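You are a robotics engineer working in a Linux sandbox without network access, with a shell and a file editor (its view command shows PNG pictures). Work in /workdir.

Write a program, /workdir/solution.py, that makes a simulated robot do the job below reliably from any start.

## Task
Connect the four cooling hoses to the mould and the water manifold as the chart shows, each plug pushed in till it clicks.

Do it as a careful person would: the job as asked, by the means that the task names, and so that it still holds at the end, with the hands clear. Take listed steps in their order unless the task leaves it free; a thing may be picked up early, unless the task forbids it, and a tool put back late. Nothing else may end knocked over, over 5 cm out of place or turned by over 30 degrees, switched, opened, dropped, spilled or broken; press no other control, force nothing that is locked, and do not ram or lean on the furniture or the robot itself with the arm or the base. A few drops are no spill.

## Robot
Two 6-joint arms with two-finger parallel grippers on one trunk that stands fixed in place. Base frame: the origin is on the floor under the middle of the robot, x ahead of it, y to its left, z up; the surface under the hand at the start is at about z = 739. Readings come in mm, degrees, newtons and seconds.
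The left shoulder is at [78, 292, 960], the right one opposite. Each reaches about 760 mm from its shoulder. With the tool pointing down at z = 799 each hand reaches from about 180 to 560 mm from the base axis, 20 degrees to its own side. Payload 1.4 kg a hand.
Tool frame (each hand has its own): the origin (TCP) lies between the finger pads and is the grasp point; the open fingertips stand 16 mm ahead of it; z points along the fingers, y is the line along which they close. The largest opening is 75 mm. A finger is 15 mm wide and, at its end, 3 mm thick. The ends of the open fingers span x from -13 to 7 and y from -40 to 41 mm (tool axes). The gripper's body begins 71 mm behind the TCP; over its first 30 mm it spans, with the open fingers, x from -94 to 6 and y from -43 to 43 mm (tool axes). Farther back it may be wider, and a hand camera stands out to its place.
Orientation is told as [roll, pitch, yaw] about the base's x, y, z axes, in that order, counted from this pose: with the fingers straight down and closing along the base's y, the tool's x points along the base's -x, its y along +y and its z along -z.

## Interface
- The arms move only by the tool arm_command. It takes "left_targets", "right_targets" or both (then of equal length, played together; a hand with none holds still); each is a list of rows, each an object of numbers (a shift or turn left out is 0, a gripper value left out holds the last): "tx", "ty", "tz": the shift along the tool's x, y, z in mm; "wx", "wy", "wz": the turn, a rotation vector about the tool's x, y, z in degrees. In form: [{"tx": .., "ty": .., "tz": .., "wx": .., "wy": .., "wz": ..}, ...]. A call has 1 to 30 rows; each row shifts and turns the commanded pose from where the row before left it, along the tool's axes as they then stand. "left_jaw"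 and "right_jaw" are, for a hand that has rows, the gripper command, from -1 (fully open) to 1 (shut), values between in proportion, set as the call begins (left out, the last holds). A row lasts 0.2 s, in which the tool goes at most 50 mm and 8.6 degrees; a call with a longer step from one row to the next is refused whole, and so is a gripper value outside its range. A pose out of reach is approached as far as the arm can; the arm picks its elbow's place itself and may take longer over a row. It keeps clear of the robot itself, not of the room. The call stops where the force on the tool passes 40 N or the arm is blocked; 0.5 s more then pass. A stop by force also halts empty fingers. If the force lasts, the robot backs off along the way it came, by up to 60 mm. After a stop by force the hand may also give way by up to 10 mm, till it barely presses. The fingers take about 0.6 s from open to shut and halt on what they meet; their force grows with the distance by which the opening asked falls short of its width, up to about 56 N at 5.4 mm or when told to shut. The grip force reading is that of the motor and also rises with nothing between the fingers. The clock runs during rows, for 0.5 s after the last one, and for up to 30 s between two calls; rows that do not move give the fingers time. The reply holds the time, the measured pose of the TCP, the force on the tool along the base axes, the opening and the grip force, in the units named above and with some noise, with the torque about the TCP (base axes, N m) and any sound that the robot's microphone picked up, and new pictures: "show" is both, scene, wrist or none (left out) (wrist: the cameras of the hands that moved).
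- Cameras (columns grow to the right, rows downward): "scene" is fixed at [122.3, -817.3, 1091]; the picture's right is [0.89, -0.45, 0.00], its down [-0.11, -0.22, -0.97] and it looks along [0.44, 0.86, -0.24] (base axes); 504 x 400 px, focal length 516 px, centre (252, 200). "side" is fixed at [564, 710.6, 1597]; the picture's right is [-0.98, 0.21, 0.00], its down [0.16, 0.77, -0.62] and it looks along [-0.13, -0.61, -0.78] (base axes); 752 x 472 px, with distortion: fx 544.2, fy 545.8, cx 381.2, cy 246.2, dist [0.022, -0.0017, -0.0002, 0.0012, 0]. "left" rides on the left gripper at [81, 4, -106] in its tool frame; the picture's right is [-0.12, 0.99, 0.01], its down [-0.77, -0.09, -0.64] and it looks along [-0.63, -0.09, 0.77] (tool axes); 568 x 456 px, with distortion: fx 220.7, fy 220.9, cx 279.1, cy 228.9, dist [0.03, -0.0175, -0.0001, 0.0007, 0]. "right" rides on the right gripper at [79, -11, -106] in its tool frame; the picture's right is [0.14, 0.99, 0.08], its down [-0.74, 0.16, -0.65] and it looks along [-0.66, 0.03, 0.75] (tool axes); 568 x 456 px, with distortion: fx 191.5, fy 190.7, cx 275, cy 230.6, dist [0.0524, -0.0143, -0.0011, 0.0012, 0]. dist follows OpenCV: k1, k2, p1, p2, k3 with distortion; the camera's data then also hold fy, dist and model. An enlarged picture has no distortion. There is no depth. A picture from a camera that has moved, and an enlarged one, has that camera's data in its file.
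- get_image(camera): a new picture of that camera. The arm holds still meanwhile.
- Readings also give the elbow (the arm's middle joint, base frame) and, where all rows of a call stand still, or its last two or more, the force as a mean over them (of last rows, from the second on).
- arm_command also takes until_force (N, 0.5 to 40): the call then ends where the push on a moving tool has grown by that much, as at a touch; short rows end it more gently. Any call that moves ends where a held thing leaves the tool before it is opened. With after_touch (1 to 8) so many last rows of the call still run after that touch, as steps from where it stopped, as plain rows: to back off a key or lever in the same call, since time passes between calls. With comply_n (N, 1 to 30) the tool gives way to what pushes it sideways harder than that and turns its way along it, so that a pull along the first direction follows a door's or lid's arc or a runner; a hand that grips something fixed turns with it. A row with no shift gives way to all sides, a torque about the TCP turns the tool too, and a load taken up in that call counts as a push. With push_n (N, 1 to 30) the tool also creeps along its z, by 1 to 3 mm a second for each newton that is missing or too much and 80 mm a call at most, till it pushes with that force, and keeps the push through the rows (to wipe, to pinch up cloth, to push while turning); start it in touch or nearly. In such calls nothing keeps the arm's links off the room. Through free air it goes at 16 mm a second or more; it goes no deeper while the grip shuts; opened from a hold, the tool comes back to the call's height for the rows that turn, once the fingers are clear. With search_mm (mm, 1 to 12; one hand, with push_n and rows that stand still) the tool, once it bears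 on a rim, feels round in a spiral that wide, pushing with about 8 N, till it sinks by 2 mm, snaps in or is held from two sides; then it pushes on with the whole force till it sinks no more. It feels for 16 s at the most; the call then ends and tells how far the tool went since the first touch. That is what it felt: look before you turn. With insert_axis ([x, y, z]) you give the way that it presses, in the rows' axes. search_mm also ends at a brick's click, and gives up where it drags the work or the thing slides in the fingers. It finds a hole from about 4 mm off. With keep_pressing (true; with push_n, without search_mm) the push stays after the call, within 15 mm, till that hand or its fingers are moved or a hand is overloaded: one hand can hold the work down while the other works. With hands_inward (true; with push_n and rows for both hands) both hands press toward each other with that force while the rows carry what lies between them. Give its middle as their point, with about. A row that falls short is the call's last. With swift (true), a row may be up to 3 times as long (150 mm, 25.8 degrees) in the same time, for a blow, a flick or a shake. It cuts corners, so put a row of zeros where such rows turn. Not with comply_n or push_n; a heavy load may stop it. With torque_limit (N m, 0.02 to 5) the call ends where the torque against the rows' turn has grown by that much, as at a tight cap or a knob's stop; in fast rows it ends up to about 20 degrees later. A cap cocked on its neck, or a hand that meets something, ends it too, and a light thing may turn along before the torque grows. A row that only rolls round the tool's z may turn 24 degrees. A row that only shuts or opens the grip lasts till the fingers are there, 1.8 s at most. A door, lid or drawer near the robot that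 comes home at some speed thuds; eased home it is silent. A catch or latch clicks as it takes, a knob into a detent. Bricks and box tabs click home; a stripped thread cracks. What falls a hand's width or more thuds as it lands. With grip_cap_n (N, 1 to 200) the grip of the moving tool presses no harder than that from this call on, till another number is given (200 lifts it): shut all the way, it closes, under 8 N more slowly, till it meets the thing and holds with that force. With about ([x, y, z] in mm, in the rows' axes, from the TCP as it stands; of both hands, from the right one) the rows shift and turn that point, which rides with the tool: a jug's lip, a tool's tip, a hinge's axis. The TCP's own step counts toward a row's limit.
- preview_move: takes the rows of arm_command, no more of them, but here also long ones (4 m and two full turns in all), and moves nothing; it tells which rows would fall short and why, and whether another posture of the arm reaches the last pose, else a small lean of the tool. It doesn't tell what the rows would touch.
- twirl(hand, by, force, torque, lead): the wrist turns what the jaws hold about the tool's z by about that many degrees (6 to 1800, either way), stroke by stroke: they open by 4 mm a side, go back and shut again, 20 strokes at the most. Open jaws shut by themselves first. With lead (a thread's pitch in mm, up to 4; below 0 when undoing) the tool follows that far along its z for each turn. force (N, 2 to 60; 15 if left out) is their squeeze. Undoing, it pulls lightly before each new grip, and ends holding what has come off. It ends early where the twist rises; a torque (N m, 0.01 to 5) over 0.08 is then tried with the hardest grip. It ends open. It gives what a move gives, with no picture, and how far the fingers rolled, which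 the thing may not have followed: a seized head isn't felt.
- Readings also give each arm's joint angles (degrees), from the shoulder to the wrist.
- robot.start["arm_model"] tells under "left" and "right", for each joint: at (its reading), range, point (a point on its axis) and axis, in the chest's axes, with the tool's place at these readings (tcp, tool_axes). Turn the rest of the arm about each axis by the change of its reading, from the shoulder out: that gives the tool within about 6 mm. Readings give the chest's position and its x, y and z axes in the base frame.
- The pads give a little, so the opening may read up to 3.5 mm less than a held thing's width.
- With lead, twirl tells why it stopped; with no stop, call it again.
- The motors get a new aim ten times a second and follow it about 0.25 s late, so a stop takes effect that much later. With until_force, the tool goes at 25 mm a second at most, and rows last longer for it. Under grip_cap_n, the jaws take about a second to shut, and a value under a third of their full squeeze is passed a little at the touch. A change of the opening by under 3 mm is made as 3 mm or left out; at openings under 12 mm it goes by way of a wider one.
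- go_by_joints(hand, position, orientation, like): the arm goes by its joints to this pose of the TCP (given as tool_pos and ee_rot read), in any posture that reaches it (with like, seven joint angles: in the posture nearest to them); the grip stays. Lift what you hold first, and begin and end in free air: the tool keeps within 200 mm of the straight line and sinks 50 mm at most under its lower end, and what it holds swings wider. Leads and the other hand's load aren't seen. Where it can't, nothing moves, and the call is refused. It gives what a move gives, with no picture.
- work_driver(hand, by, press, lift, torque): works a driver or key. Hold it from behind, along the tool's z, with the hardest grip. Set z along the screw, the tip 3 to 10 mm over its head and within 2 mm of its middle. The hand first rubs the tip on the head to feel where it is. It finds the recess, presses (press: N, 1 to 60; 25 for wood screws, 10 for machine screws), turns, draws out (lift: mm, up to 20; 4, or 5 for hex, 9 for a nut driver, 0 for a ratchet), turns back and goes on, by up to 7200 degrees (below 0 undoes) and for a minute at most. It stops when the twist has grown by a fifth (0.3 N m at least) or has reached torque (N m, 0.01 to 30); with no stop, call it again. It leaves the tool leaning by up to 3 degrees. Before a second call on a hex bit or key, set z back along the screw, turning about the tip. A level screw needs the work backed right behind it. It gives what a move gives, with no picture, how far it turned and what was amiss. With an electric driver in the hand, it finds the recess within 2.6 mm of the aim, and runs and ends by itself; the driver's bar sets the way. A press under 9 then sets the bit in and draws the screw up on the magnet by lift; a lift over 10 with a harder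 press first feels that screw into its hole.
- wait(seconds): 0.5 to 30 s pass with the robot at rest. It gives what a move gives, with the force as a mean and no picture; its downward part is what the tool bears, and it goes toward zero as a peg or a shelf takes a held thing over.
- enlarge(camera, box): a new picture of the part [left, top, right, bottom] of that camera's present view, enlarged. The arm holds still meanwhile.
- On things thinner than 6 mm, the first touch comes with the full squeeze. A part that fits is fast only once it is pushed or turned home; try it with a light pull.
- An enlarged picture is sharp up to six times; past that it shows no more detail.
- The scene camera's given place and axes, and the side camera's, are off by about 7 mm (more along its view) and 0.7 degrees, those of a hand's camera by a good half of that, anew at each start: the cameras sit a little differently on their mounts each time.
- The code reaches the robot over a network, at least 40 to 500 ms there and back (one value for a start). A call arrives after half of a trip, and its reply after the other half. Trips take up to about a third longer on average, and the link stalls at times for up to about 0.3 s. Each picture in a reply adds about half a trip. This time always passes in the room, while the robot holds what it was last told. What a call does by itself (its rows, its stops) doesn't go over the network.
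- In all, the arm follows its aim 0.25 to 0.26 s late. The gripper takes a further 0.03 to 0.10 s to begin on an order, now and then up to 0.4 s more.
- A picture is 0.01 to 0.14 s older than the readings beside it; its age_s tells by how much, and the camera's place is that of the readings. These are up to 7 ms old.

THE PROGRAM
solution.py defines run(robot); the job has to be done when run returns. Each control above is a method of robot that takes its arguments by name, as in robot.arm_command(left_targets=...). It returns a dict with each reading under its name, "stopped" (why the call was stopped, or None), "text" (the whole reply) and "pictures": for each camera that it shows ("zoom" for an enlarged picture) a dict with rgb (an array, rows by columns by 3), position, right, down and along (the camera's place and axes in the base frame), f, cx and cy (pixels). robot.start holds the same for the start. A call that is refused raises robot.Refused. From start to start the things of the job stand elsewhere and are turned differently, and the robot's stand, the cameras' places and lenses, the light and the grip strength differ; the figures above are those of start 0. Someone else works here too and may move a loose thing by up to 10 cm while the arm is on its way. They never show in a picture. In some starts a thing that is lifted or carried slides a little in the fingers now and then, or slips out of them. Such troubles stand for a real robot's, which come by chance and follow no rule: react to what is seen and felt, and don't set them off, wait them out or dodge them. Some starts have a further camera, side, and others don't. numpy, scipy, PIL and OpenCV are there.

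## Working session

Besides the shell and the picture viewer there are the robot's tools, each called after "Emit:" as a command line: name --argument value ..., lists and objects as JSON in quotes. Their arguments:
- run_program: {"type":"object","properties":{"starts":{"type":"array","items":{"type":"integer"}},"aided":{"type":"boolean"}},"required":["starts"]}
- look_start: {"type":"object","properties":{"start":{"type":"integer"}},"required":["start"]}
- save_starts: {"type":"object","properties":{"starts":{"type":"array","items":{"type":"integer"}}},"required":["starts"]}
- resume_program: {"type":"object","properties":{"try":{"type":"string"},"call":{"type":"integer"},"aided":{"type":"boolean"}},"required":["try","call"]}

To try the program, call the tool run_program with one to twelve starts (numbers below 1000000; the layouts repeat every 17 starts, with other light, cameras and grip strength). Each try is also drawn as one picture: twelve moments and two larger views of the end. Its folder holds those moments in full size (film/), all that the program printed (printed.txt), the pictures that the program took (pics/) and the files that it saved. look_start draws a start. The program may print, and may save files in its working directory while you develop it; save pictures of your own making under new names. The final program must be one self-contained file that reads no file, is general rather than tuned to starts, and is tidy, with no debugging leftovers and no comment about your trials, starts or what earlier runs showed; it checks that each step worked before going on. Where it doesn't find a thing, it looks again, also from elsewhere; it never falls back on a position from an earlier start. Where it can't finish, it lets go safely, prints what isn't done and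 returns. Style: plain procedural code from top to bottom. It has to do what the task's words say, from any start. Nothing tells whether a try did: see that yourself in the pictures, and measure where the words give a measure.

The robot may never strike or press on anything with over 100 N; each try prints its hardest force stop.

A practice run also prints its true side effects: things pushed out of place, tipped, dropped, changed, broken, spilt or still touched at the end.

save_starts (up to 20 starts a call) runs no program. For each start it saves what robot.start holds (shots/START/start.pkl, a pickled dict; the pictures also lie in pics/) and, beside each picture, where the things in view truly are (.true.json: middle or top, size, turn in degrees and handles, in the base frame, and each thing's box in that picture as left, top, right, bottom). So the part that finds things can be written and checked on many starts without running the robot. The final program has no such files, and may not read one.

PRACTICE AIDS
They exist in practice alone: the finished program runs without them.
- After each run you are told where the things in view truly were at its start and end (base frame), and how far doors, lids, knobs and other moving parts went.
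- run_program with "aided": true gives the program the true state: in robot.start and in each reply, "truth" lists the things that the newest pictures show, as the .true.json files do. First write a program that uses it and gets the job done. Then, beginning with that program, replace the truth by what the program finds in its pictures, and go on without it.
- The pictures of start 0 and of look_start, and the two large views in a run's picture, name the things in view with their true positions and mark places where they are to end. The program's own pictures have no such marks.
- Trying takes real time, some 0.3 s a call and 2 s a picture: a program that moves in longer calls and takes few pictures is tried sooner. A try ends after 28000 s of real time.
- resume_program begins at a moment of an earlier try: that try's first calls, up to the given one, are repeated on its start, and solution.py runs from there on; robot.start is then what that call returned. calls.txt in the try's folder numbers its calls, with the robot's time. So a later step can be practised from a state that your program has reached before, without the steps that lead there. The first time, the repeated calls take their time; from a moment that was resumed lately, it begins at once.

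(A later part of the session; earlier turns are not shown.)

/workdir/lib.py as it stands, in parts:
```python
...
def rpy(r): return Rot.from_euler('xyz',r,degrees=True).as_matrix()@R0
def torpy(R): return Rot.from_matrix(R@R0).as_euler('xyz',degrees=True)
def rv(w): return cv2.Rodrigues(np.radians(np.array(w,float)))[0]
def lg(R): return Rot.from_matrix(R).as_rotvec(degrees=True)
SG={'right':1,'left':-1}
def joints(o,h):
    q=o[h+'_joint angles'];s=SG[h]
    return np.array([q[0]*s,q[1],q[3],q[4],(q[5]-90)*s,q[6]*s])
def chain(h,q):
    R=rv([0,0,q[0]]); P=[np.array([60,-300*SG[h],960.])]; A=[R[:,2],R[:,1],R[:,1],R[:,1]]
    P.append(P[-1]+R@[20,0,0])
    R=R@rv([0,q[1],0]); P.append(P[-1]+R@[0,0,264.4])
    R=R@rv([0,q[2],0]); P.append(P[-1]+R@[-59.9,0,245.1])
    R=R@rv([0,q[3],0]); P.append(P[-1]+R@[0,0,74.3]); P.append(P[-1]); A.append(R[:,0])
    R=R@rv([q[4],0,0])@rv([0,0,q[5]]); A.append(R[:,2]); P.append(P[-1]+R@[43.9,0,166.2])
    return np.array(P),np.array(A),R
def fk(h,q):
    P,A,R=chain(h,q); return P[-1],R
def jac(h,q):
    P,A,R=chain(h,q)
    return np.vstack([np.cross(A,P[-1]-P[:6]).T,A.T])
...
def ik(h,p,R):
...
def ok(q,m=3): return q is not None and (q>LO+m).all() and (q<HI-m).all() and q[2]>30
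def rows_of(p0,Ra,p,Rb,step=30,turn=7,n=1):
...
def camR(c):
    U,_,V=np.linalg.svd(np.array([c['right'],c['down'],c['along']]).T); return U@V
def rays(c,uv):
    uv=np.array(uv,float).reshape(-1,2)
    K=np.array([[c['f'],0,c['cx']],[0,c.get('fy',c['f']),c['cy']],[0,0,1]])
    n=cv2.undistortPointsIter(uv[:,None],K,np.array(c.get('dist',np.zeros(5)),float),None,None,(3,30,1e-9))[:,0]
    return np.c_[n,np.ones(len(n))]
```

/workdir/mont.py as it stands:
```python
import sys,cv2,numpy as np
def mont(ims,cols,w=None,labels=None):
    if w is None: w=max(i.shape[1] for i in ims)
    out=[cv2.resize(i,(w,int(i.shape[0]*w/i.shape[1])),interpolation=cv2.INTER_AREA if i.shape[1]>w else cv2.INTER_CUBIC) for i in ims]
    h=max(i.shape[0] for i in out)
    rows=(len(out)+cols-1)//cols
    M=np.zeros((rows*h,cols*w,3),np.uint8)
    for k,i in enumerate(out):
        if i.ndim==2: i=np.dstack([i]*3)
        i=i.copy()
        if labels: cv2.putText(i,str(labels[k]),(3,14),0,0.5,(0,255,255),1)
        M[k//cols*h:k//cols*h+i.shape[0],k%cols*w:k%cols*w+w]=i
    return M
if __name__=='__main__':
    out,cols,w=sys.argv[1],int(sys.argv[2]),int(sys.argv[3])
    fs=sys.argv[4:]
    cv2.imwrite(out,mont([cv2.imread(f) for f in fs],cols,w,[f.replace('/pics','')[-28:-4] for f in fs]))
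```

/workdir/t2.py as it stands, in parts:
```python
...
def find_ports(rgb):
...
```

View /workdir/view/a.png

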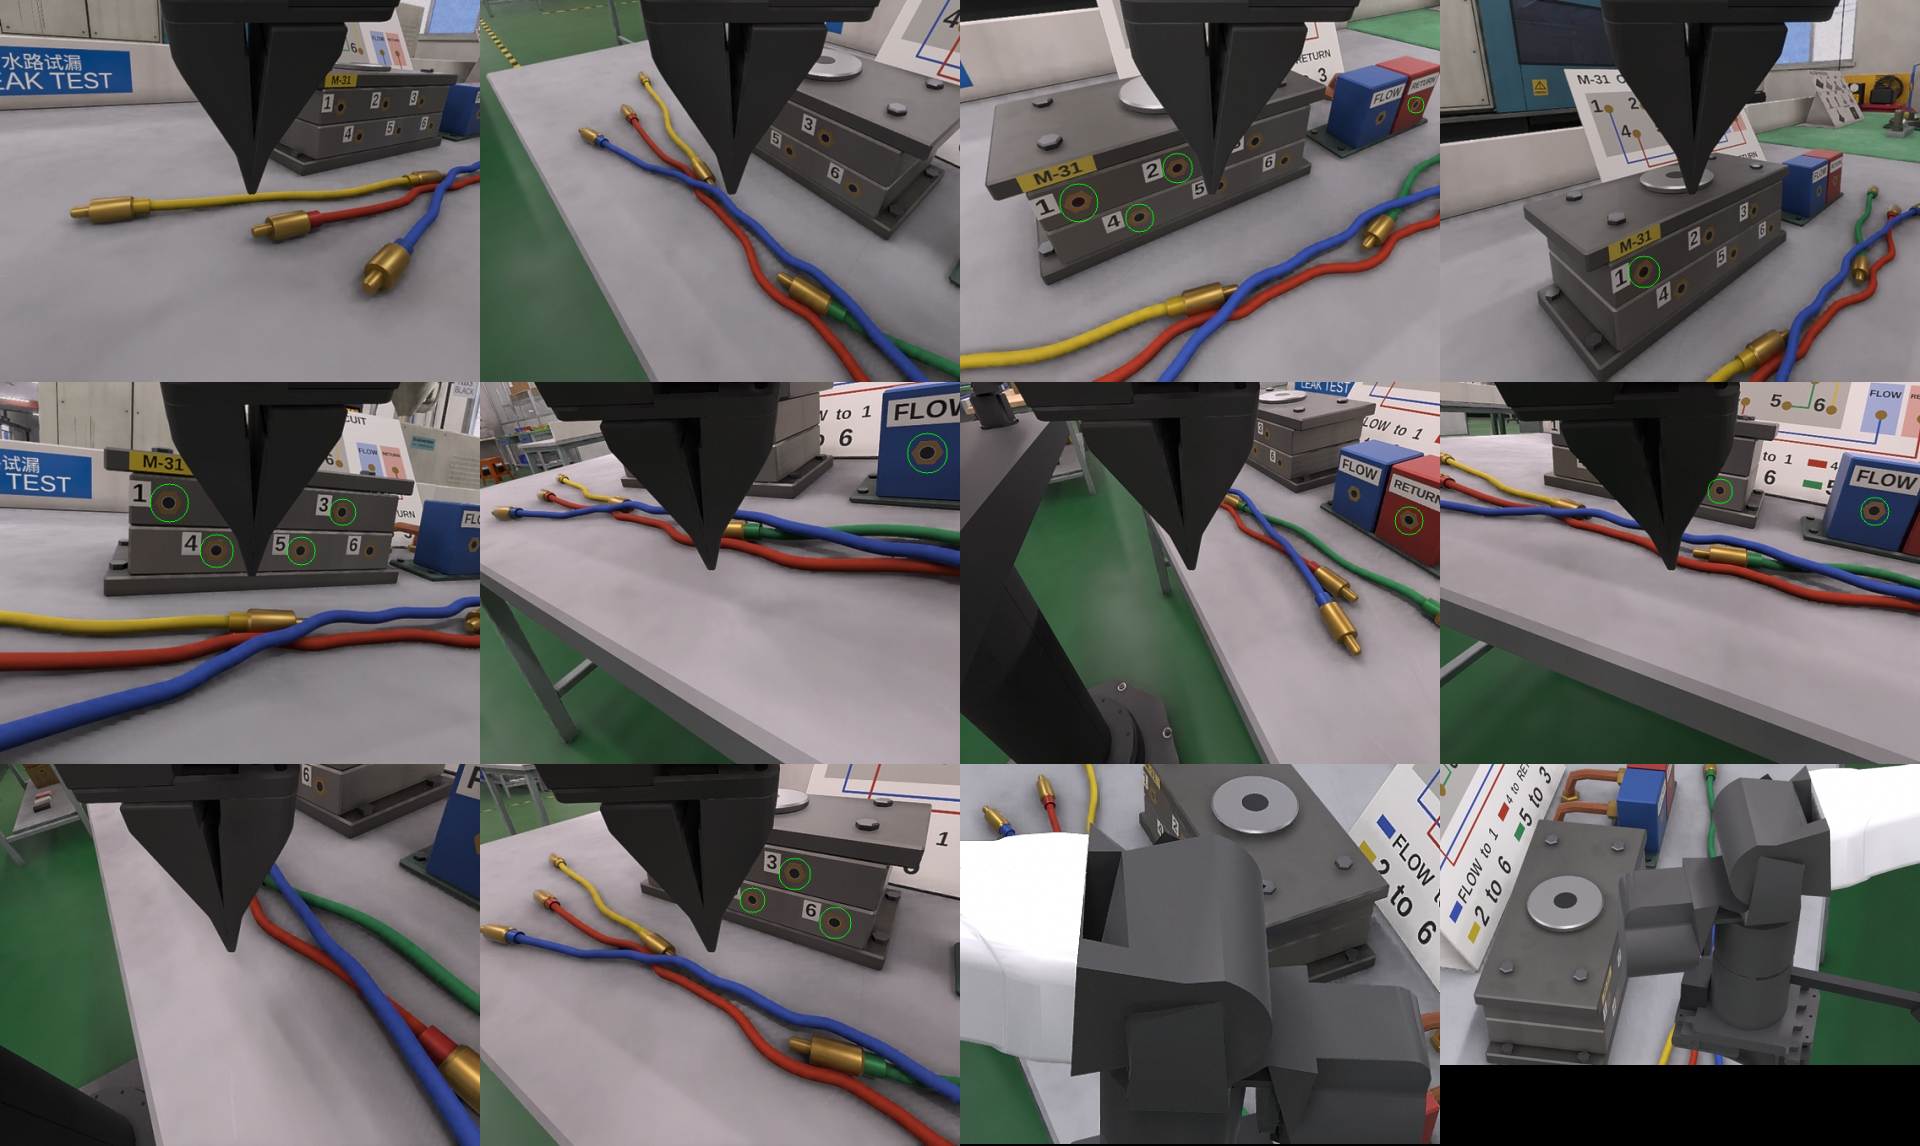

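```bash
cd /workdir; cat > t3.py <<'E'
from lib import *
def feats(o):
    h=o['hand'];sift=cv2.SIFT_create(1500,contrastThreshold=0.015,enable_precise_upscale=True);N=[];D=[];S=[]
    for c in (o['pictures'][h],o['zoom']):
        k,d=sift.detectAndCompute(cv2.cvtColor(c['rgb'],cv2.COLOR_RGB2GRAY),None)
        N.append(rays(c,[p.pt for p in k]));D.append(np.sqrt(d/d.sum(1,keepdims=True)));S.append([max(p.size,2)/c['f'] for p in k])
    return np.vstack(N),np.vstack(D),np.concatenate(S)
for s in (0,7,13):
    log,fixed,st=pickle.load(open(f'runs/003_start{s}/log.pkl','rb'))
    F=[feats(o) for o in log];M=[]
    for i in range(len(log)):
        for j in range(i):
            C=F[i][1]@F[j][1].T
            b=C.argmax(1);a=np.arange(len(b));v=C[a,b]
            mutual=C.argmax(0)[b]==a
            g=mutual&(v>0.93)&(np.linalg.norm(F[i][0]-F[j][0][b],axis=1)>0.03)
            a,b=a[g],b[g]
            if len(a)<25: continue
            E,inl=cv2.findEssentialMat(F[i][0][a,:2],F[j][0][b,:2],np.eye(3),cv2.USAC_MAGSAC,0.999,0.004)
            if inl is None or inl.sum()<25: continue
            inl=inl[:,0]>0
            R1,R2,t=cv2.decomposeEssentialMat(E[:3])
            Rr=camR(log[j]['zoom']).T@camR(log[i]['zoom'])
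            if min(np.linalg.norm(lg(R.T@Rr)) for R in(R1,R2))>12: continue
            M.append((i,j,F[i][0][a[inl]],F[j][0][b[inl]],np.hypot(F[i][2][a[inl]],F[j][2][b[inl]])))
    print(s,len(M),sum(len(m[2]) for m in M))
    pickle.dump(M,open(f'runs/003_start{s}/M.pkl','wb'))
E
time python3 t3.py
cat > t4.py <<'E'
from lib import *
def gtorque(h,q):
    P,A,R=chain(h,q)
    com=[(P[1]+P[2])/2,(P[2]+P[3])/2,(P[3]+P[4])/2,P[5]+R[:,2]*70];m=[1.4,1.0,0.6,0.9];first=[1,2,3,5]
    t=np.zeros(6)
    for c,mm,f in zip(com,m,first):
        for k in range(f+1): t[k]+=np.cross(c-P[k],[0,0,-9.81*mm])@A[k]/1000
    return t
def load(s):
    log,fixed,st=pickle.load(open(f'runs/003_start{s}/log.pkl','rb'));M=pickle.load(open(f'runs/003_start{s}/M.pkl','rb'))
    V=[]
    for o in log:
        h=o['hand'];c=o['zoom'];q=joints(o,h);R=rpy(o[h+'_ee_rot']);p=np.array(o[h+'_tool_pos'])
        V.append(dict(h=h,q=q,R=R,p=p,Rc=camR(c),c=c['position'],J=jac(h,q),g=gtorque(h,q),lag=q-ik(h,*o['cmd'])))
    I=np.concatenate([[m[0]]*len(m[2]) for m in M]);J=np.concatenate([[m[1]]*len(m[2]) for m in M])
    A=np.vstack([m[2] for m in M]);B=np.vstack([m[3] for m in M]);S=np.concatenate([m[4] for m in M])
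    A/=np.linalg.norm(A,axis=1)[:,None];B/=np.linalg.norm(B,axis=1)[:,None]
    k=S<0.03
    return V,I[k],J[k],A[k],B[k],S[k]
def epi(C,R,I,J,A,B,S):
    a=np.einsum('nij,nj->ni',R[I],A);b=np.einsum('nij,nj->ni',R[J],B);t=C[J]-C[I]
    ta=np.cross(t,a);tb=np.cross(t,b)
    return (ta*b).sum(1)/np.sqrt((ta**2).sum(1)+(tb**2).sum(1))/(S*0.06)
def poses(V,x,free=None):
    C=[];Rs=[];E=[]
    for n,v in enumerate(V):
        k=x[:18] if v['h']=='left' else x[18:36]
        p0,R_0=fk(v['h'],v['q']);p1,R1=fk(v['h'],v['q']+k[:6]+k[6:12]*v['g'])
        D=R1@R_0.T
        c=p1+D@(v['c']-p0)+R1@k[12:15];R=R1@rv(k[15:18])@R_0.T@v['Rc']
        if free is not None:
            f=free[6*n:6*n+6];c=p1+rv(f[3:])@(c-p1)+f[:3];R=rv(f[3:])@R
        C.append(c);Rs.append(R);E.append([*(p1-p0),*lg(D)])
    return np.array(C),np.array(Rs),np.array(E)
def rob(r): return np.sign(r)*np.sqrt(np.log1p(r*r))
if __name__=='__main__':
  for s in (0,7,13):
    V,*D=load(s)
    sig=np.tile([3]*6+[0.01,0.2,0.2,0.5,0.5,0.01]+[4]*3+[0.5]*3,2)
    x=np.zeros(36)
    for sc in (20,5,1):
        x=least_squares(lambda x:np.r_[rob(epi(*poses(V,x)[:2],*D)/sc)*0.3,x/sig],x,max_nfev=12).x
    r=epi(*poses(V,x)[:2],*D)
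    print(s,len(r),np.median(abs(r)),np.degrees(np.median(abs(r*D[-1]*0.06))));print(x.reshape(2,-1))
    E=poses(V,x)[2];print(E[:24].mean(0),E[:24].std(0));print(E[24:].mean(0),E[24:].std(0))
    np.save(f'runs/003_start{s}/x.npy',x)
E
time python3 t4.py
```

```text
0 470 49917
7 442 44444
13 429 51578
0 38438 0.7814469990271731 0.04480342696717973
[[-0.96  0.43 -0.92  1.36 -0.17 -1.28 -0.    0.04  0.05  0.4   1.1   0.    3.27  0.48 -2.2  -0.3  -0.15  0.09]
 [-1.28 -0.09  0.33  2.65 -0.65 -1.   -0.    0.05  0.01  0.33  1.2  -0.   -1.67 -1.31 -4.21  0.03 -0.09  0.04]]
[-5.53 -4.24 -2.27  0.31  1.47  0.26] [1.49 0.97 1.25 0.42 0.42 0.06]
[ -7.5  -12.55  -5.61  -1.58   2.87  -0.21] [4.1  4.42 2.28 1.22 0.26 0.14]
7 38245 1.0044682615583749 0.051265038140579915
[[-1.64  0.36 -0.64 -0.95  1.09 -1.24 -0.    0.04  0.05  0.26  0.81  0.   -1.45 -2.39  3.19  0.17 -0.13  0.11]
 [-1.85  0.68  0.14  3.54  1.66  0.66  0.    0.04  0.03  0.44  1.14 -0.   -9.05 -2.07  2.39  0.12 -0.29 -0.03]]
[ -1.33 -14.08  -1.66  -1.47   0.02  -0.79] [5.   1.77 1.91 0.23 0.32 0.24]
[ -6.58 -21.9   -9.52  -3.49   3.36  -2.88] [8.37 4.77 2.78 1.2  1.33 0.34]
13 43868 1.0261404194945996 0.05313961951911568
[[ 0.53  0.06 -0.48  2.17  1.52  1.49 -0.    0.04  0.06  0.36  1.29 -0.   -3.04  3.72 -0.84  0.4  -0.22 -0.09]
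 [ 0.67  0.27 -0.34  1.63  2.11  1.71 -0.    0.04  0.04  0.15  0.39 -0.   -0.46  2.98 -5.75 -0.01  0.45 -0.16]]
[-8.22  3.01 -2.67  0.03  2.61 -1.18] [0.57 3.13 1.58 0.89 0.59 0.22]
[-5.43 -3.99 -4.   -2.06  1.02 -1.46] [1.87 1.28 1.28 0.4  1.23 0.41]
real	2m49.608s
user	5m29.371s
sys	0m1.911s

real	0m46.138s
user	1m1.048s
sys	0m0.312s
```

```bash
cd /workdir; python3 -c "import matplotlib; print(matplotlib.__version__)"; cat > plot.py <<'E'
import cv2,numpy as np
COL=[(255,0,0),(0,0,255),(0,160,0),(0,160,220),(200,0,200),(160,160,0),(0,0,0),(120,120,120)]
def plot(series,title='',w=400,h=260,line=False):
    im=np.full((h,w,3),255,np.uint8)
    X=np.concatenate([s[0] for s in series]);Y=np.concatenate([s[1] for s in series])
    x0,x1,y0,y1=X.min(),X.max()+1e-9,Y.min(),Y.max()+1e-9
    f=lambda x,y:(int(45+(x-x0)/(x1-x0)*(w-55)),int(h-20-(y-y0)/(y1-y0)*(h-40)))
    if y0<0<y1: cv2.line(im,f(x0,0),f(x1,0),(200,200,200))
    if x0<0<x1: cv2.line(im,f(0,y0),f(0,y1),(200,200,200))
    for k,(x,y) in enumerate(series):
        P=[f(a,b) for a,b in zip(x,y)]
        for p in P: cv2.circle(im,p,2,COL[k%8],-1)
        if line: cv2.polylines(im,[np.array(P)],False,COL[k%8])
    for t,p in ((title,(60,12)),(f'{y1:.2f}',(0,24)),(f'{y0:.2f}',(0,h-20)),(f'{x0:.2f}',(40,h-4)),(f'{x1:.2f}',(w-50,h-4))): cv2.putText(im,t,p,0,0.4,(0,0,0))
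    cv2.rectangle(im,(0,0),(w-1,h-1),(0,0,0))
    return im
E
cat > t5.py <<'E'
from t4 import *
from plot import plot
from mont import mont
from scipy.sparse import lil_matrix
ims=[]
for s in (0,7,13):
    V,*D=load(s);x=np.load(f'runs/003_start{s}/x.npy')
    k=abs(epi(*poses(V,x)[:2],*D))<8;D=[d[k] for d in D]
    n=len(V)
    def pz(y):
        C=[];Rs=[]
        for i,v in enumerate(V):
            k=y[-12:-6] if v['h']=='left' else y[-6:]
            p0,R_0=fk(v['h'],v['q']);p1,R1=fk(v['h'],v['q']+y[6*i:6*i+6])
            C.append(p1+R1@R_0.T@(v['c']-p0)+R1@k[:3]);Rs.append(R1@rv(k[3:])@R_0.T@v['Rc'])
        return np.array(C),np.array(Rs)
    y0=np.r_[np.concatenate([(x[:6]+x[6:12]*v['g']) if v['h']=='left' else (x[18:24]+x[24:30]*v['g']) for v in V]),x[12:18],x[30:36]]
    y=y0.copy();sig=np.r_[np.tile([.15,.15,.15,.4,.4,.4],n),[2,2,2,.2,.2,.2]*2]
    for it in range(6):
        C,R=pz(y);r=epi(C,R,*D);J=np.zeros((len(r),len(y)),np.float32)
        for j in range(len(y)):
            z=y.copy();z[j]+=1e-3;J[:,j]=(epi(*pz(z),*D)-r)/1e-3
        w=0.2/(1+r*r)
        y-=np.linalg.solve(J.T@(J*w[:,None])+np.diag(1/sig**2),J.T@(w*r)+(y-y0)/sig**2)
    print(np.median(abs(r)),y[-12:])
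    Q=y[:-12].reshape(n,6);G=np.array([v['g'] for v in V]);Lg=np.array([v['lag'] for v in V])
    for j in range(6):
        X=G if j>0 else Lg
        ims.append(plot([(X[a,j],Q[a,j]-Q[a,j].mean()) for a in(slice(0,24),slice(24,48))],f's{s} j{j+1}',300,240))
cv2.imwrite('view/a.png',mont(ims,6))
E
time python3 t5.py
```

```text
0.40092876116083165 [ 4.23  0.38 -2.76 -0.3  -0.18  0.13 -0.82 -1.6  -3.86 -0.01 -0.09  0.04]
0.40929717486688444 [-0.25 -1.97  3.61  0.21 -0.21  0.18 -7.55 -1.93  3.4   0.19 -0.26 -0.  ]
0.44118889210060264 [-2.39  3.62 -0.08  0.28 -0.24 -0.07  0.5   2.6  -4.35 -0.17  0.46 -0.17]Traceback (most recent call last):
  File "<string>", line 1, in <module>
    import matplotlib; print(matplotlib.__version__)
    ^^^^^^^^^^^^^^^^^
ModuleNotFoundError: No module named 'matplotlib'

real	1m5.206s
user	1m4.231s
sys	0m4.298s
```

View /workdir/view/a.png

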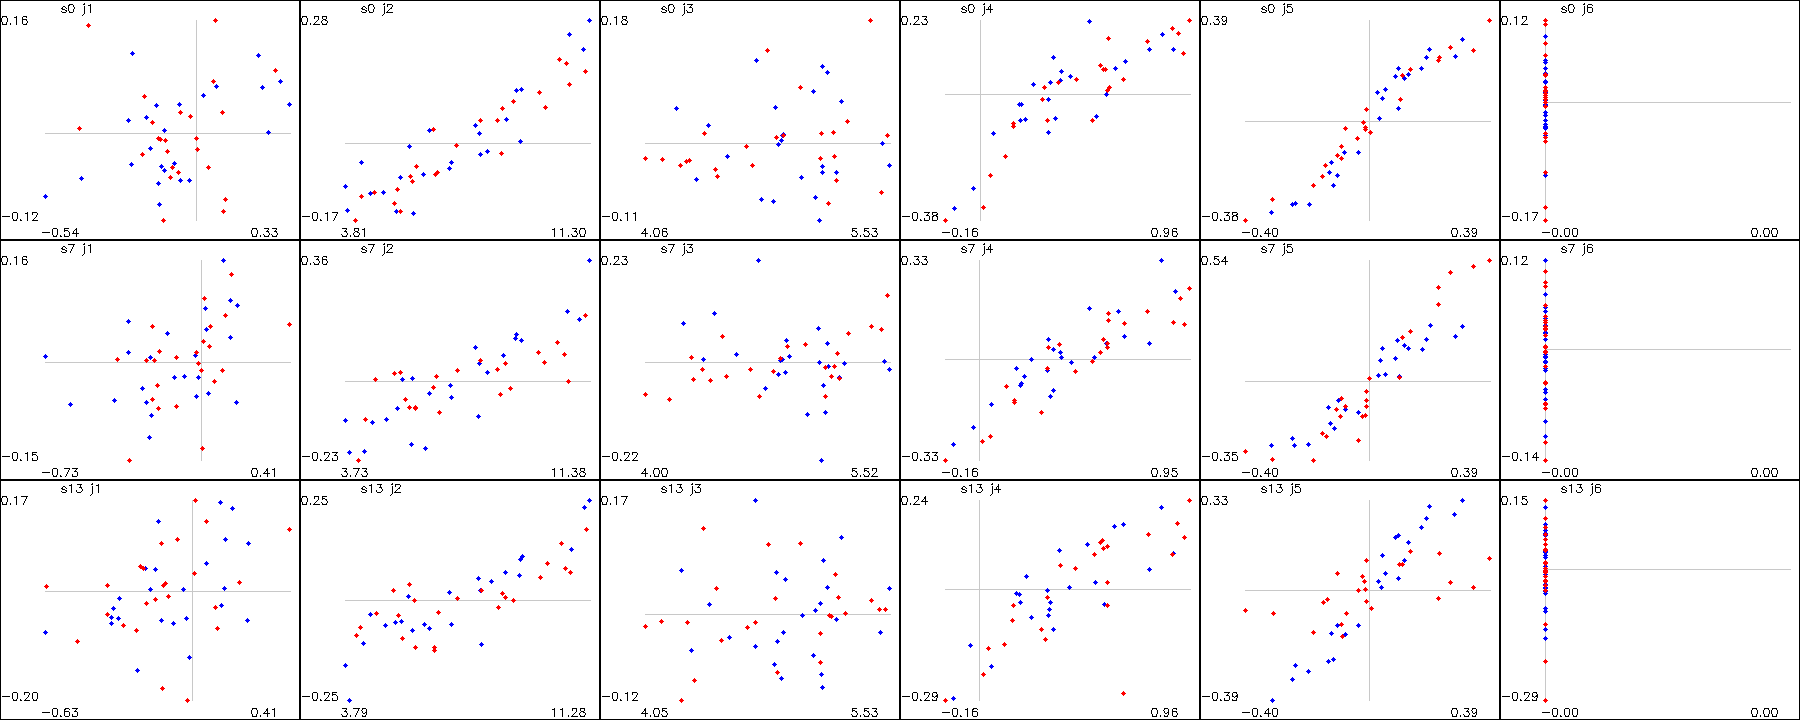

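```bash
cd /workdir; cat > t6.py <<'E'
from t4 import *
from t2 import find_ports
def tri(C,D):
    A=np.eye(3)[None]-D[:,:,None]*D[:,None,:]
    return np.linalg.solve(A.sum(0),np.einsum('nij,nj->i',A,C))
if __name__=='__main__':
  for s in (0,7,13):
    V,*_=load(s);x=np.load(f'runs/003_start{s}/x.npy');C,R,_=poses(V,x)
    log,fixed,st=pickle.load(open(f'runs/003_start{s}/log.pkl','rb'))
    cc=[];dd=[];sz=[]
    for i,o in enumerate(log):
        P=find_ports(o['zoom']['rgb'])
        if len(P):
            d=rays(o['zoom'],P[:,:2])@R[i].T;dd+=list(d/np.linalg.norm(d,axis=1)[:,None]);cc+=[C[i]]*len(P)
    cc,dd=np.array(cc),np.array(dd);rng=np.random.default_rng(0);out=[]
    for k in range(8):
        best=None
        for t in range(1500):
            a=rng.choice(len(cc),2,replace=False)
            if dd[a[0]]@dd[a[1]]>0.98: continue
            X=tri(cc[a],dd[a]);m=(np.linalg.norm(np.cross(X-cc,dd),axis=1)<3)&(((X-cc)*dd).sum(1)>100)
            if best is None or m.sum()>best.sum(): best=m
        X=tri(cc[best],dd[best]);out.append([*X,best.sum(),np.sqrt((np.cross(X-cc[best],dd[best])**2).sum(1).mean())]);cc,dd=cc[~best],dd[~best]
    out=np.array(sorted(out,key=lambda o:-o[1]));u=out[4,:2]-out[0,:2];u/=np.linalg.norm(u)
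    print(s,np.degrees(np.arctan2(u[0],-u[1])),[ (t['size'],t['foot_top_z'],t['centre']) for o in log for t in o['truth'] if 'chart' in t['name']][:1])
    print(np.c_[out,(out[:,:2]-out[0,:2])@u,(out[:,:2]-out[0,:2])@[-u[1],u[0]]])
    np.save(f'runs/003_start{s}/ports.npy',out[:,:3])
E
python3 t6.py
```

```text
0 -4.273790011225267 [([402.0, 184.0, 254.0], [739.0, 993.0], [823.0, -122.0, 866.0])]
[[ 494.05  218.51  817.65   16.      0.6     0.      0.  ]
 [ 490.41  176.91  777.96   16.      0.61   41.76   -0.53]
 [ 488.32  135.17  817.49   14.      0.54   83.54    0.49]
 [ 484.52   93.6   777.74   12.      0.67  125.28   -0.2 ]
 [ 481.62   52.16  817.75   11.      0.64  166.81   -0.  ]
 [ 478.69   10.6   777.79   12.      0.58  208.48    0.18]
 [ 469.29 -127.25  785.4    11.      0.68  346.65    1.07]
 [ 464.12 -200.87  785.3    26.      0.74  420.44    1.41]]
7 2.568378698343375 [([390.0, 179.0, 247.0], [746.0, 993.0], [782.0, -77.0, 870.0])]
[[ 504.08  165.02  816.2    17.      0.51    0.      0.  ]
 [ 504.99  126.22  779.22   14.      0.53   38.8    -0.83]
 [ 507.75   87.34  816.08    8.      0.66   77.77    0.19]
 [ 507.64   48.76  779.65    9.      0.62  116.3    -1.66]
 [ 511.03   10.24  816.27    9.      0.66  154.94    0.  ]
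 [ 511.44  -28.6   779.56    9.      0.55  193.76   -1.33]
 [ 519.5  -177.08  786.6     4.      0.62  342.45    0.07]
 [ 522.07 -244.97  786.42   17.      0.8   410.39   -0.41]]
13 -0.18478598856648873 [([399.0, 183.0, 252.0], [738.0, 990.0], [735.0, -319.0, 864.0])]
[[ 466.68  193.31  811.66   27.      0.65    0.      0.  ]
 [ 466.32  154.31  774.56   29.      0.76   39.01   -0.23]
 [ 466.9   115.43  811.65   20.      0.85   77.88    0.48]
 [ 466.32   76.48  774.63   21.      0.97  116.83    0.02]
 [ 466.17   37.8   812.05   19.      0.88  155.51    0.  ]
 [ 465.85   -1.21  774.97   27.      0.88  194.53   -0.2 ]
 [ 466.91 -149.64  782.15   16.      0.71  342.95    1.34]
 [ 466.04 -218.47  782.66   15.      0.61  411.78    0.69]]
```

```bash
cd /workdir; cat > dev.py <<'E'
from lib import *
from t4 import gtorque
W={}
def say(*a): print(*a,file=W['f'],flush=True)
def init(robot,s):
    x=np.load(f'/workdir/runs/003_start{s}/x.npy')
    W.update(r=robot,o=robot.start,cal={'left':x[:18],'right':x[18:]},f=open('log.txt','w'),pics=[],log=[],ports=np.load(f'/workdir/runs/003_start{s}/ports.npy'))
    W['cmd']={h:read(h) for h in SG}
def read(h): return np.array(W['o'][h+'_tool_pos']),rpy(W['o'][h+'_ee_rot'])
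def dq(h,q): return W['cal'][h][:6]+W['cal'][h][6:12]*gtorque(h,q)
def true(h):
    q=ik(h,*read(h)); return fk(h,q+dq(h,q))
def tocmd(h,p,R):
    q=ik(h,np.array(p,float),R); assert ok(q,0),q
    return fk(h,q-dq(h,q))
def after(h,o,tag):
    W['o']=o;p,R=true(h)
    extra=[l for l in o['text'].split('\n') if not l.startswith(('left_','right_','chest','time_s','left joints','right joints'))]
    say(f"{o['time_s']:.1f}",tag,h,'true',p,torpy(R),'lag',read(h)[0]-W['cmd'][h][0],'F',o[h+'_contact_force'],o.get(h+'_mean force',''),'w',o[h+'_width'],o[h+'_finger_force'],o['stopped'] or '',extra or '')
    W['log'].append((h,W['cmd'][h],{k:v for k,v in o.items() if k!='pictures'}))
    return o
def move(h,p,r,step=30,turn=7,still=0,**k):
    R=rpy(r) if np.ndim(r)==1 else r
    c=tocmd(h,p,R)
    if 'jaw' in k: k[h+'_jaw']=k.pop('jaw')
    o=W['r'].arm_command(**{h+'_targets':rows_of(*W['cmd'][h],*c,step,turn)+[{}]*still},**k)
    W['cmd'][h]=c
    return after(h,o,'move')
def jaw(w): return 1-w/37.5
def cam(h):
    s=W['r'].start;c=s['pictures'][h] if 'mount' not in W else None
    R=rpy(s[h+'_ee_rot']);k=W['cal'][h]
    p,Rt=true(h)
    return p+Rt@(R.T@(c['position']-s[h+'_tool_pos'])+k[12:15]),Rt@rv(k[15:18])@R.T@camR(c),c
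def look(h,X,rad,name=''):
    if h in SG: C,R,c=cam(h)
    else: c=W['r'].start['pictures'][h];C,R=c['position'],camR(c)
    d=R.T@(np.array(X)-C);u=c['cx']+c['f']*d[0]/d[2];v=c['cy']+c['f']*d[1]/d[2];r=c['f']*rad/d[2]
    H,Wd=c['rgb'].shape[:2]
    o=W['r'].enlarge(camera=h,box=[int(max(0,u-r)),int(max(0,v-r*.8)),int(min(Wd,u+r)),int(min(H,v+r*.8))])
    z=o['pictures']['zoom'];z.update(C=C,R=R,name=name,truth=o.get('truth'),tool={k:true(k) for k in SG},h=h,width={k:W['o'][k+'_width'] for k in SG});W['pics'].append(z)
    return z
def done(): pickle.dump((W['pics'],W['log']),open('log.pkl','wb'))
def plugs(truth):
    out={}
    for t in truth:
        if t['name'].endswith('plug'):
            c=np.array(t['centre']);hs=[x for x in truth if x['name']==t['name'][:-5]]
            if not hs: continue
            e=min(np.array(hs[0]['corners']),key=lambda e:np.linalg.norm(e-c))
            out.setdefault(t['name'].split()[0],[]).append((c,(c-e)/np.linalg.norm(c-e)))
    return out
E
cat > sh.py <<'E'
import sys,pickle,cv2
from mont import mont
P,_=pickle.load(open(sys.argv[1]+'/log.pkl','rb'))
idx=eval('list(range(len(P)))['+sys.argv[4]+']') if len(sys.argv)>4 else range(len(P))
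cv2.imwrite('view/a.png',mont([P[i]['rgb'][::-1,::-1,::-1] if P[i]['h'] in('left','right') else P[i]['rgb'][...,::-1] for i in idx],int(sys.argv[2]),int(sys.argv[3]),[f"{i} {P[i]['name']}" for i in idx]))
E
cat > solution.py <<'E'
import sys; sys.path.insert(0,'/workdir')
from dev import *
def run(robot):
    init(robot,0)
    try: go()
    finally: done()
def go():
    L,Rr='left','right'
    move(Rr,[330,-120,900],[0,-45,75])
    move(L,[350,60,900],[0,0,0])
    look(Rr,[380,60,950],160,'side');look(Rr,[350,60,900],40,'side')
    move(L,[350,60,900],[0,0,-80],jaw=jaw(20))
    look(Rr,[350,60,950],110,'front');look(Rr,[350,60,900],40,'front')
    move(Rr,[330,-200,850],[0,-35,70])
    c=np.array([421,112,748.4]);d=np.array([-7,-26,0])/27;yaw=-105
    g=c-2*d+[0,0,8]
    move(L,g+[0,0,60],[0,-25,yaw],jaw=jaw(40))
    look(L,c,50,'hover')
    move(L,g+[0,0,15],[0,-25,yaw],step=10)
    for z in (8,4,2,0,-2,-4,-6,-8): move(L,g+[0,0,z],[0,-25,yaw],still=2)
    look(Rr,c,70,'down')
    move(L,g+[0,0,2],[0,-25,yaw],still=2)
    look(L,c,35,'down')
    move(L,g+[0,0,2],[0,-25,yaw],jaw=1,still=4)
    look(L,c,35,'shut')
    move(L,g+[0,0,50],[0,-25,yaw],step=10)
    look(L,true(L)[0],35,'up')
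    P=W['ports'][5];n=rv([0,0,-4.3])[:,0]
    t=lambda x:P-n*(31+x)+[0,0,9]
    move(L,t(25)+[0,0,15],[0,-25,-4.3],step=10)
    move(L,t(10),[0,-25,-4.3],step=5,still=2)
    move(Rr,[400,-150,810],[0,-35,90])
    look(L,true(L)[0],35,'pre');look(L,true(L)[0],110,'pre');look(Rr,true(L)[0],70,'pre');look('side',[420,150,760],260)
    for x in range(6,-40,-3):
        o=move(L,t(x),[0,-25,-4.3],still=2)
        if 'click' in o['text'] or o['stopped']: break
    look(L,true(L)[0],35,'in');look(Rr,true(L)[0],70,'in')
    move(L,t(-14),[0,-25,-4.3],still=2)
    move(L,t(-14),[0,-25,-4.3],jaw=jaw(35),still=3)
    move(L,t(10)+[0,0,60],[0,-25,-4.3],step=10)
    z=look(Rr,P,70,'out');look('side',[420,150,760],260);look(L,P,200,'out')
    say(plugs(z['truth']))
E
```

```text
(no output)
```

Emit:
run_program --starts '[0]' --aided true

```text
start 0: the program ran to its end; ended at 60 s after 57 calls; force stops 0; side effects: none; picture: runs/004_start0/film.png
truly, at the start (base frame, mm): blue hose middle [311.0, 59.0, 744.0]; blue hose plug middle [349.0, 340.0, 748.0], turned -16.0 degrees; blue hose plug middle [307.0, -226.0, 748.0], turned -180.0 degrees; red hose middle [389.0, 82.0, 744.0]; red hose plug middle [412.0, 356.0, 748.0], turned -4.0 degrees; red hose plug middle [363.0, -192.0, 748.0], turned 167.0 degrees; yellow hose middle [457.0, 258.0, 745.0]; yellow hose plug middle [455.0, 404.0, 748.0], turned -164.0 degrees; yellow hose plug middle [421.0, 112.0, 748.0], turned -14.0 degrees; green hose middle [445.0, -163.0, 745.0]; green hose plug middle [456.0, -22.0, 748.0], turned 177.0 degrees; green hose plug middle [450.0, -303.0, 748.0], turned 7.0 degrees
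truly, at the end (base frame, mm): blue hose middle [311.0, 59.0, 744.0]; blue hose plug middle [351.0, 340.0, 748.0], turned -16.0 degrees; blue hose plug middle [309.0, -226.0, 748.0], turned -179.0 degrees; red hose middle [383.0, 83.0, 744.0]; red hose plug middle [394.0, 358.0, 748.0], turned -5.0 degrees; red hose plug middle [363.0, -192.0, 748.0], turned -6.0 degrees; yellow hose middle [478.0, 132.0, 745.0]; yellow hose plug middle [436.0, 270.0, 748.0], turned -146.0 degrees; yellow hose plug middle [475.0, -19.0, 748.0], turned -4.0 degrees; green hose middle [445.0, -164.0, 745.0]; green hose plug middle [455.0, -23.0, 748.0], turned 177.0 degrees; green hose plug middle [450.0, -304.0, 748.0], turned 8.0 degrees; cooling chart middle [823.0, -122.0, 866.0], turned -84.0 degrees
```

```bash
cd /workdir; D=$(ls -d runs/* | tail -1); cat $D/log.txt; python3 sh.py $D 4 480
```

```text
3.2 move right true [ 329.94 -121.35  899.79] [  0.28 -44.76  74.41] lag [ 0.12 -1.38 -0.2 ] F [2.2, 0.3, -1.4]  w 75.0 0.0  
5.2 move left true [347.71  60.86 901.13] [-0.19 -0.03 -0.29] lag [-2.26  0.78  1.06] F [-4.0, 2.8, -0.6]  w 75.0 0.1  
8.4 move left true [350.75  60.42 898.9 ] [  0.01   0.22 -79.78] lag [ 0.8   0.39 -1.11] F [-1.6, 3.4, -0.1]  w 19.8 0.1  
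10.1 move right true [ 328.5  -199.74  852.08] [ -0.23 -35.19  70.44] lag [-1.41  0.22  2.15] F [0.6, 0.9, 0.8]  w 75.0 0.0  
11.8 move left true [421.59 114.39 818.07] [   0.46  -24.9  -105.11] lag [0.12 0.43 1.68] F [-2.4, -0.2, 0.1]  w 39.8 0.0  
13.6 move left true [422.51 114.24 774.24] [   0.37  -24.89 -105.02] lag [1.05 0.3  2.86] F [-0.4, -1.4, -0.4]  w 39.8 0.0  
14.8 move left true [422.87 114.05 766.9 ] [   0.37  -24.9  -105.12] lag [1.42 0.11 2.52] F [-0.5, 0.3, 0.8] [-0.34, 0.0, 1.24] w 39.8 0.1  
15.9 move left true [423.25 113.85 763.36] [   0.47  -24.9  -105.12] lag [ 1.8  -0.08  3.  ] F [-0.9, -0.3, 0.6] [-0.13, -0.09, 1.38] w 39.8 0.1  
17.1 move left true [422.64 114.06 760.47] [   0.37  -24.9  -105.12] lag [1.19 0.12 2.09] F [-0.5, 0.0, 0.7] [-0.13, 0.11, 0.83] w 39.8 0.1  
18.3 move left true [423.23 114.06 759.44] [   0.47  -24.9  -105.22] lag [1.78 0.13 3.08] F [0.2, 0.4, 0.5] [-0.37, -0.24, 1.12] w 39.8 0.1  
19.5 move left true [422.53 114.07 756.85] [   0.37  -24.9  -105.12] lag [1.07 0.13 2.47] F [0.1, 1.0, 2.0] [-0.16, 0.06, 0.93] w 39.8 0.0  
20.7 move left true [422.81 113.58 755.22] [   0.47  -24.9  -105.22] lag [ 1.36 -0.37  2.86] F [0.0, -0.2, 0.0] [0.14, 0.12, 0.73] w 39.8 0.1  
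21.9 move left true [422.62 114.07 754.43] [   0.47  -24.9  -105.22] lag [1.15 0.14 4.04] F [-0.3, -0.6, 1.9] [-1.41, 0.4, 3.14] w 39.8 0.0  
23.1 move left true [422.62 114.27 754.33] [   0.47  -24.9  -105.12] lag [1.15 0.34 5.93] F [-1.3, 0.4, 2.4] [-1.22, 0.75, 3.04] w 39.8 0.4  
24.4 move left true [420.57 115.49 755.82] [  -0.22  -24.78 -104.93] lag [-0.91  1.52 -2.61] F [0.0, -0.9, -3.0] [-0.02, -0.15, -1.39] w 39.8 0.1  
26.3 move left true [420.56 114.7  755.61] [  -0.12  -24.78 -104.93] lag [-0.91  0.72 -2.81] F [0.6, 0.2, 0.0] [0.97, -0.37, -0.18] w 17.4 56.2  
28.0 move left true [418.98 115.35 802.42] [  -0.62  -24.76 -104.83] lag [-2.51  1.34 -4.06] F [0.7, 0.5, -0.9]  w 17.4 55.9  
31.7 move left true [423.31  17.   801.76] [  0.53 -25.06  -4.74] lag [ 0.49  2.17 -0.04] F [-5.1, 5.4, 0.4]  w 17.4 56.2  
33.7 move left true [436.86  15.26 788.03] [  0.72 -25.03  -4.73] lag [-0.92  1.54  1.21] F [-1.0, 0.7, 0.3] [-1.87, 1.43, -0.11] w 17.4 56.3  
35.1 move right true [ 399.28 -151.37  811.07] [ -0.04 -35.06  89.89] lag [-0.56 -1.42  1.1 ] F [-4.2, -0.6, 0.4]  w 75.0 0.0  
36.8 move left true [438.34  15.54 788.54] [  1.01 -24.63  -4.92] lag [-3.47  2.08  1.63] F [-1.9, 1.8, -0.4] [-4.51, 3.2, 0.75] w 17.4 56.3  
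37.9 move left true [438.14  16.05 788.87] [  1.11 -24.13  -5.21] lag [-6.7   2.76  1.87] F [-2.2, 0.9, 3.4] [-3.92, 2.09, 1.85] w 17.4 55.9  
39.1 move left true [437.64  16.56 789.32] [  1.41 -23.64  -5.5 ] lag [-10.23   3.45   2.21] F [-4.0, 2.8, 2.0] [-7.45, 3.99, 1.95] w 17.4 56.1  
40.3 move left true [437.34  17.06 789.76] [  1.61 -23.04  -5.79] lag [-13.56   4.13   2.55] F [-6.0, 2.4, 3.6] [-7.46, 4.2, 3.26] w 17.4 55.7  
41.5 move left true [437.04  17.47 790.51] [  1.81 -22.44  -6.08] lag [-16.89   4.71   3.19] F [-6.3, 3.0, 3.4] [-8.51, 4.46, 3.37] w 17.4 56.0  
42.7 move left true [436.63  18.08 790.86] [  2.11 -21.64  -6.47] lag [-20.33   5.5    3.43] F [-8.8, 3.5, 4.8] [-10.07, 4.83, 4.18] w 17.4 56.4  
43.9 move left true [436.34  18.49 791.3 ] [  2.31 -21.15  -6.66] lag [-23.66   6.08   3.77] F [-9.3, 4.4, 4.2] [-10.78, 4.99, 4.82] w 17.4 56.1  
45.1 move left true [435.94  19.   791.95] [  2.51 -20.45  -6.95] lag [-27.09   6.76   4.3 ] F [-10.0, 4.7, 6.3] [-11.88, 5.15, 6.01] w 17.4 56.0  
46.3 move left true [435.74  19.5  792.8 ] [  2.72 -19.75  -7.24] lag [-30.33   7.45   5.04] F [-10.8, 5.1, 7.2] [-13.31, 5.88, 6.03] w 17.4 55.9  
47.4 move left true [435.34  19.91 793.34] [  2.82 -19.16  -7.43] lag [-33.76   8.03   5.48] F [-11.8, 4.3, 7.5] [-13.78, 6.01, 6.53] w 17.4 56.5  
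48.6 move left true [434.64  20.52 794.01] [  3.03 -18.26  -7.72] lag [-37.49   8.81   6.02] F [-13.3, 4.4, 6.8] [-15.33, 6.21, 7.13] w 17.4 56.0  
49.8 move left true [434.44  21.23 794.55] [  3.22 -17.56  -8.2 ] lag [-40.73   9.7    6.45] F [-14.5, 5.3, 8.3] [-16.3, 7.0, 8.02] w 17.4 56.4  
51.0 move left true [433.95  21.64 795.39] [  3.52 -16.97  -8.5 ] lag [-44.26  10.28   7.19] F [-15.6, 5.0, 8.8] [-16.17, 6.88, 8.55] w 17.4 55.9  
52.2 move left true [433.65  22.04 796.04] [  3.63 -16.27  -8.69] lag [-47.6   10.87   7.72] F [-16.1, 6.3, 9.6] [-17.67, 7.25, 8.88] w 17.4 55.8  
53.4 move left true [433.26  22.75 796.69] [  3.84 -15.47  -8.98] lag [-51.03  11.75   8.26] F [-15.3, 5.8, 9.4] [-18.09, 7.61, 9.2] w 17.4 55.7  
54.6 move left true [432.87  23.25 797.43] [  3.94 -14.78  -9.17] lag [-54.47  12.44   8.89] F [-17.2, 6.3, 10.5] [-19.15, 8.0, 10.23] w 17.4 56.4  
56.0 move left true [437.82  18.87 793.61] [  2.7  -20.74  -7.35] lag [-24.18   6.6    6.03] F [-8.3, 0.3, 6.7] [-5.65, -0.04, 6.8] w 17.4 56.2  
57.6 move left true [438.61  11.61 793.54] [  1.72 -21.73  -6.57] lag [-23.28  -0.7    6.13] F [-7.0, -0.3, 5.5] [-7.58, -0.03, 6.0] w 35.2 0.0  
59.6 move left true [438.1   15.85 843.31] [  0.13 -25.01  -4.43] lag [ 0.33  2.13 -3.48] F [2.6, -1.9, -1.4]  w 35.4 0.0  
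{'blue': [(array([351., 340., 748.]), array([0.29, 0.96, 0.  ])), (array([ 309., -226.,  748.]), array([ 0., -1.,  0.]))], 'red': [(array([394., 358., 748.]), array([0.07, 1.  , 0.  ])), (array([ 363., -192.,  748.]), array([-0.07, -1.  ,  0.  ]))], 'yellow': [(array([436., 270., 748.]), array([-0.56,  0.83,  0.  ])), (array([475., -19., 748.]), array([-0.07, -1.  ,  0.  ]))], 'green': [(array([455., -23., 748.]), array([0.07, 1.  , 0.  ])), (array([ 450., -304.,  748.]), array([ 0.15, -0.99,  0.  ]))]}
```

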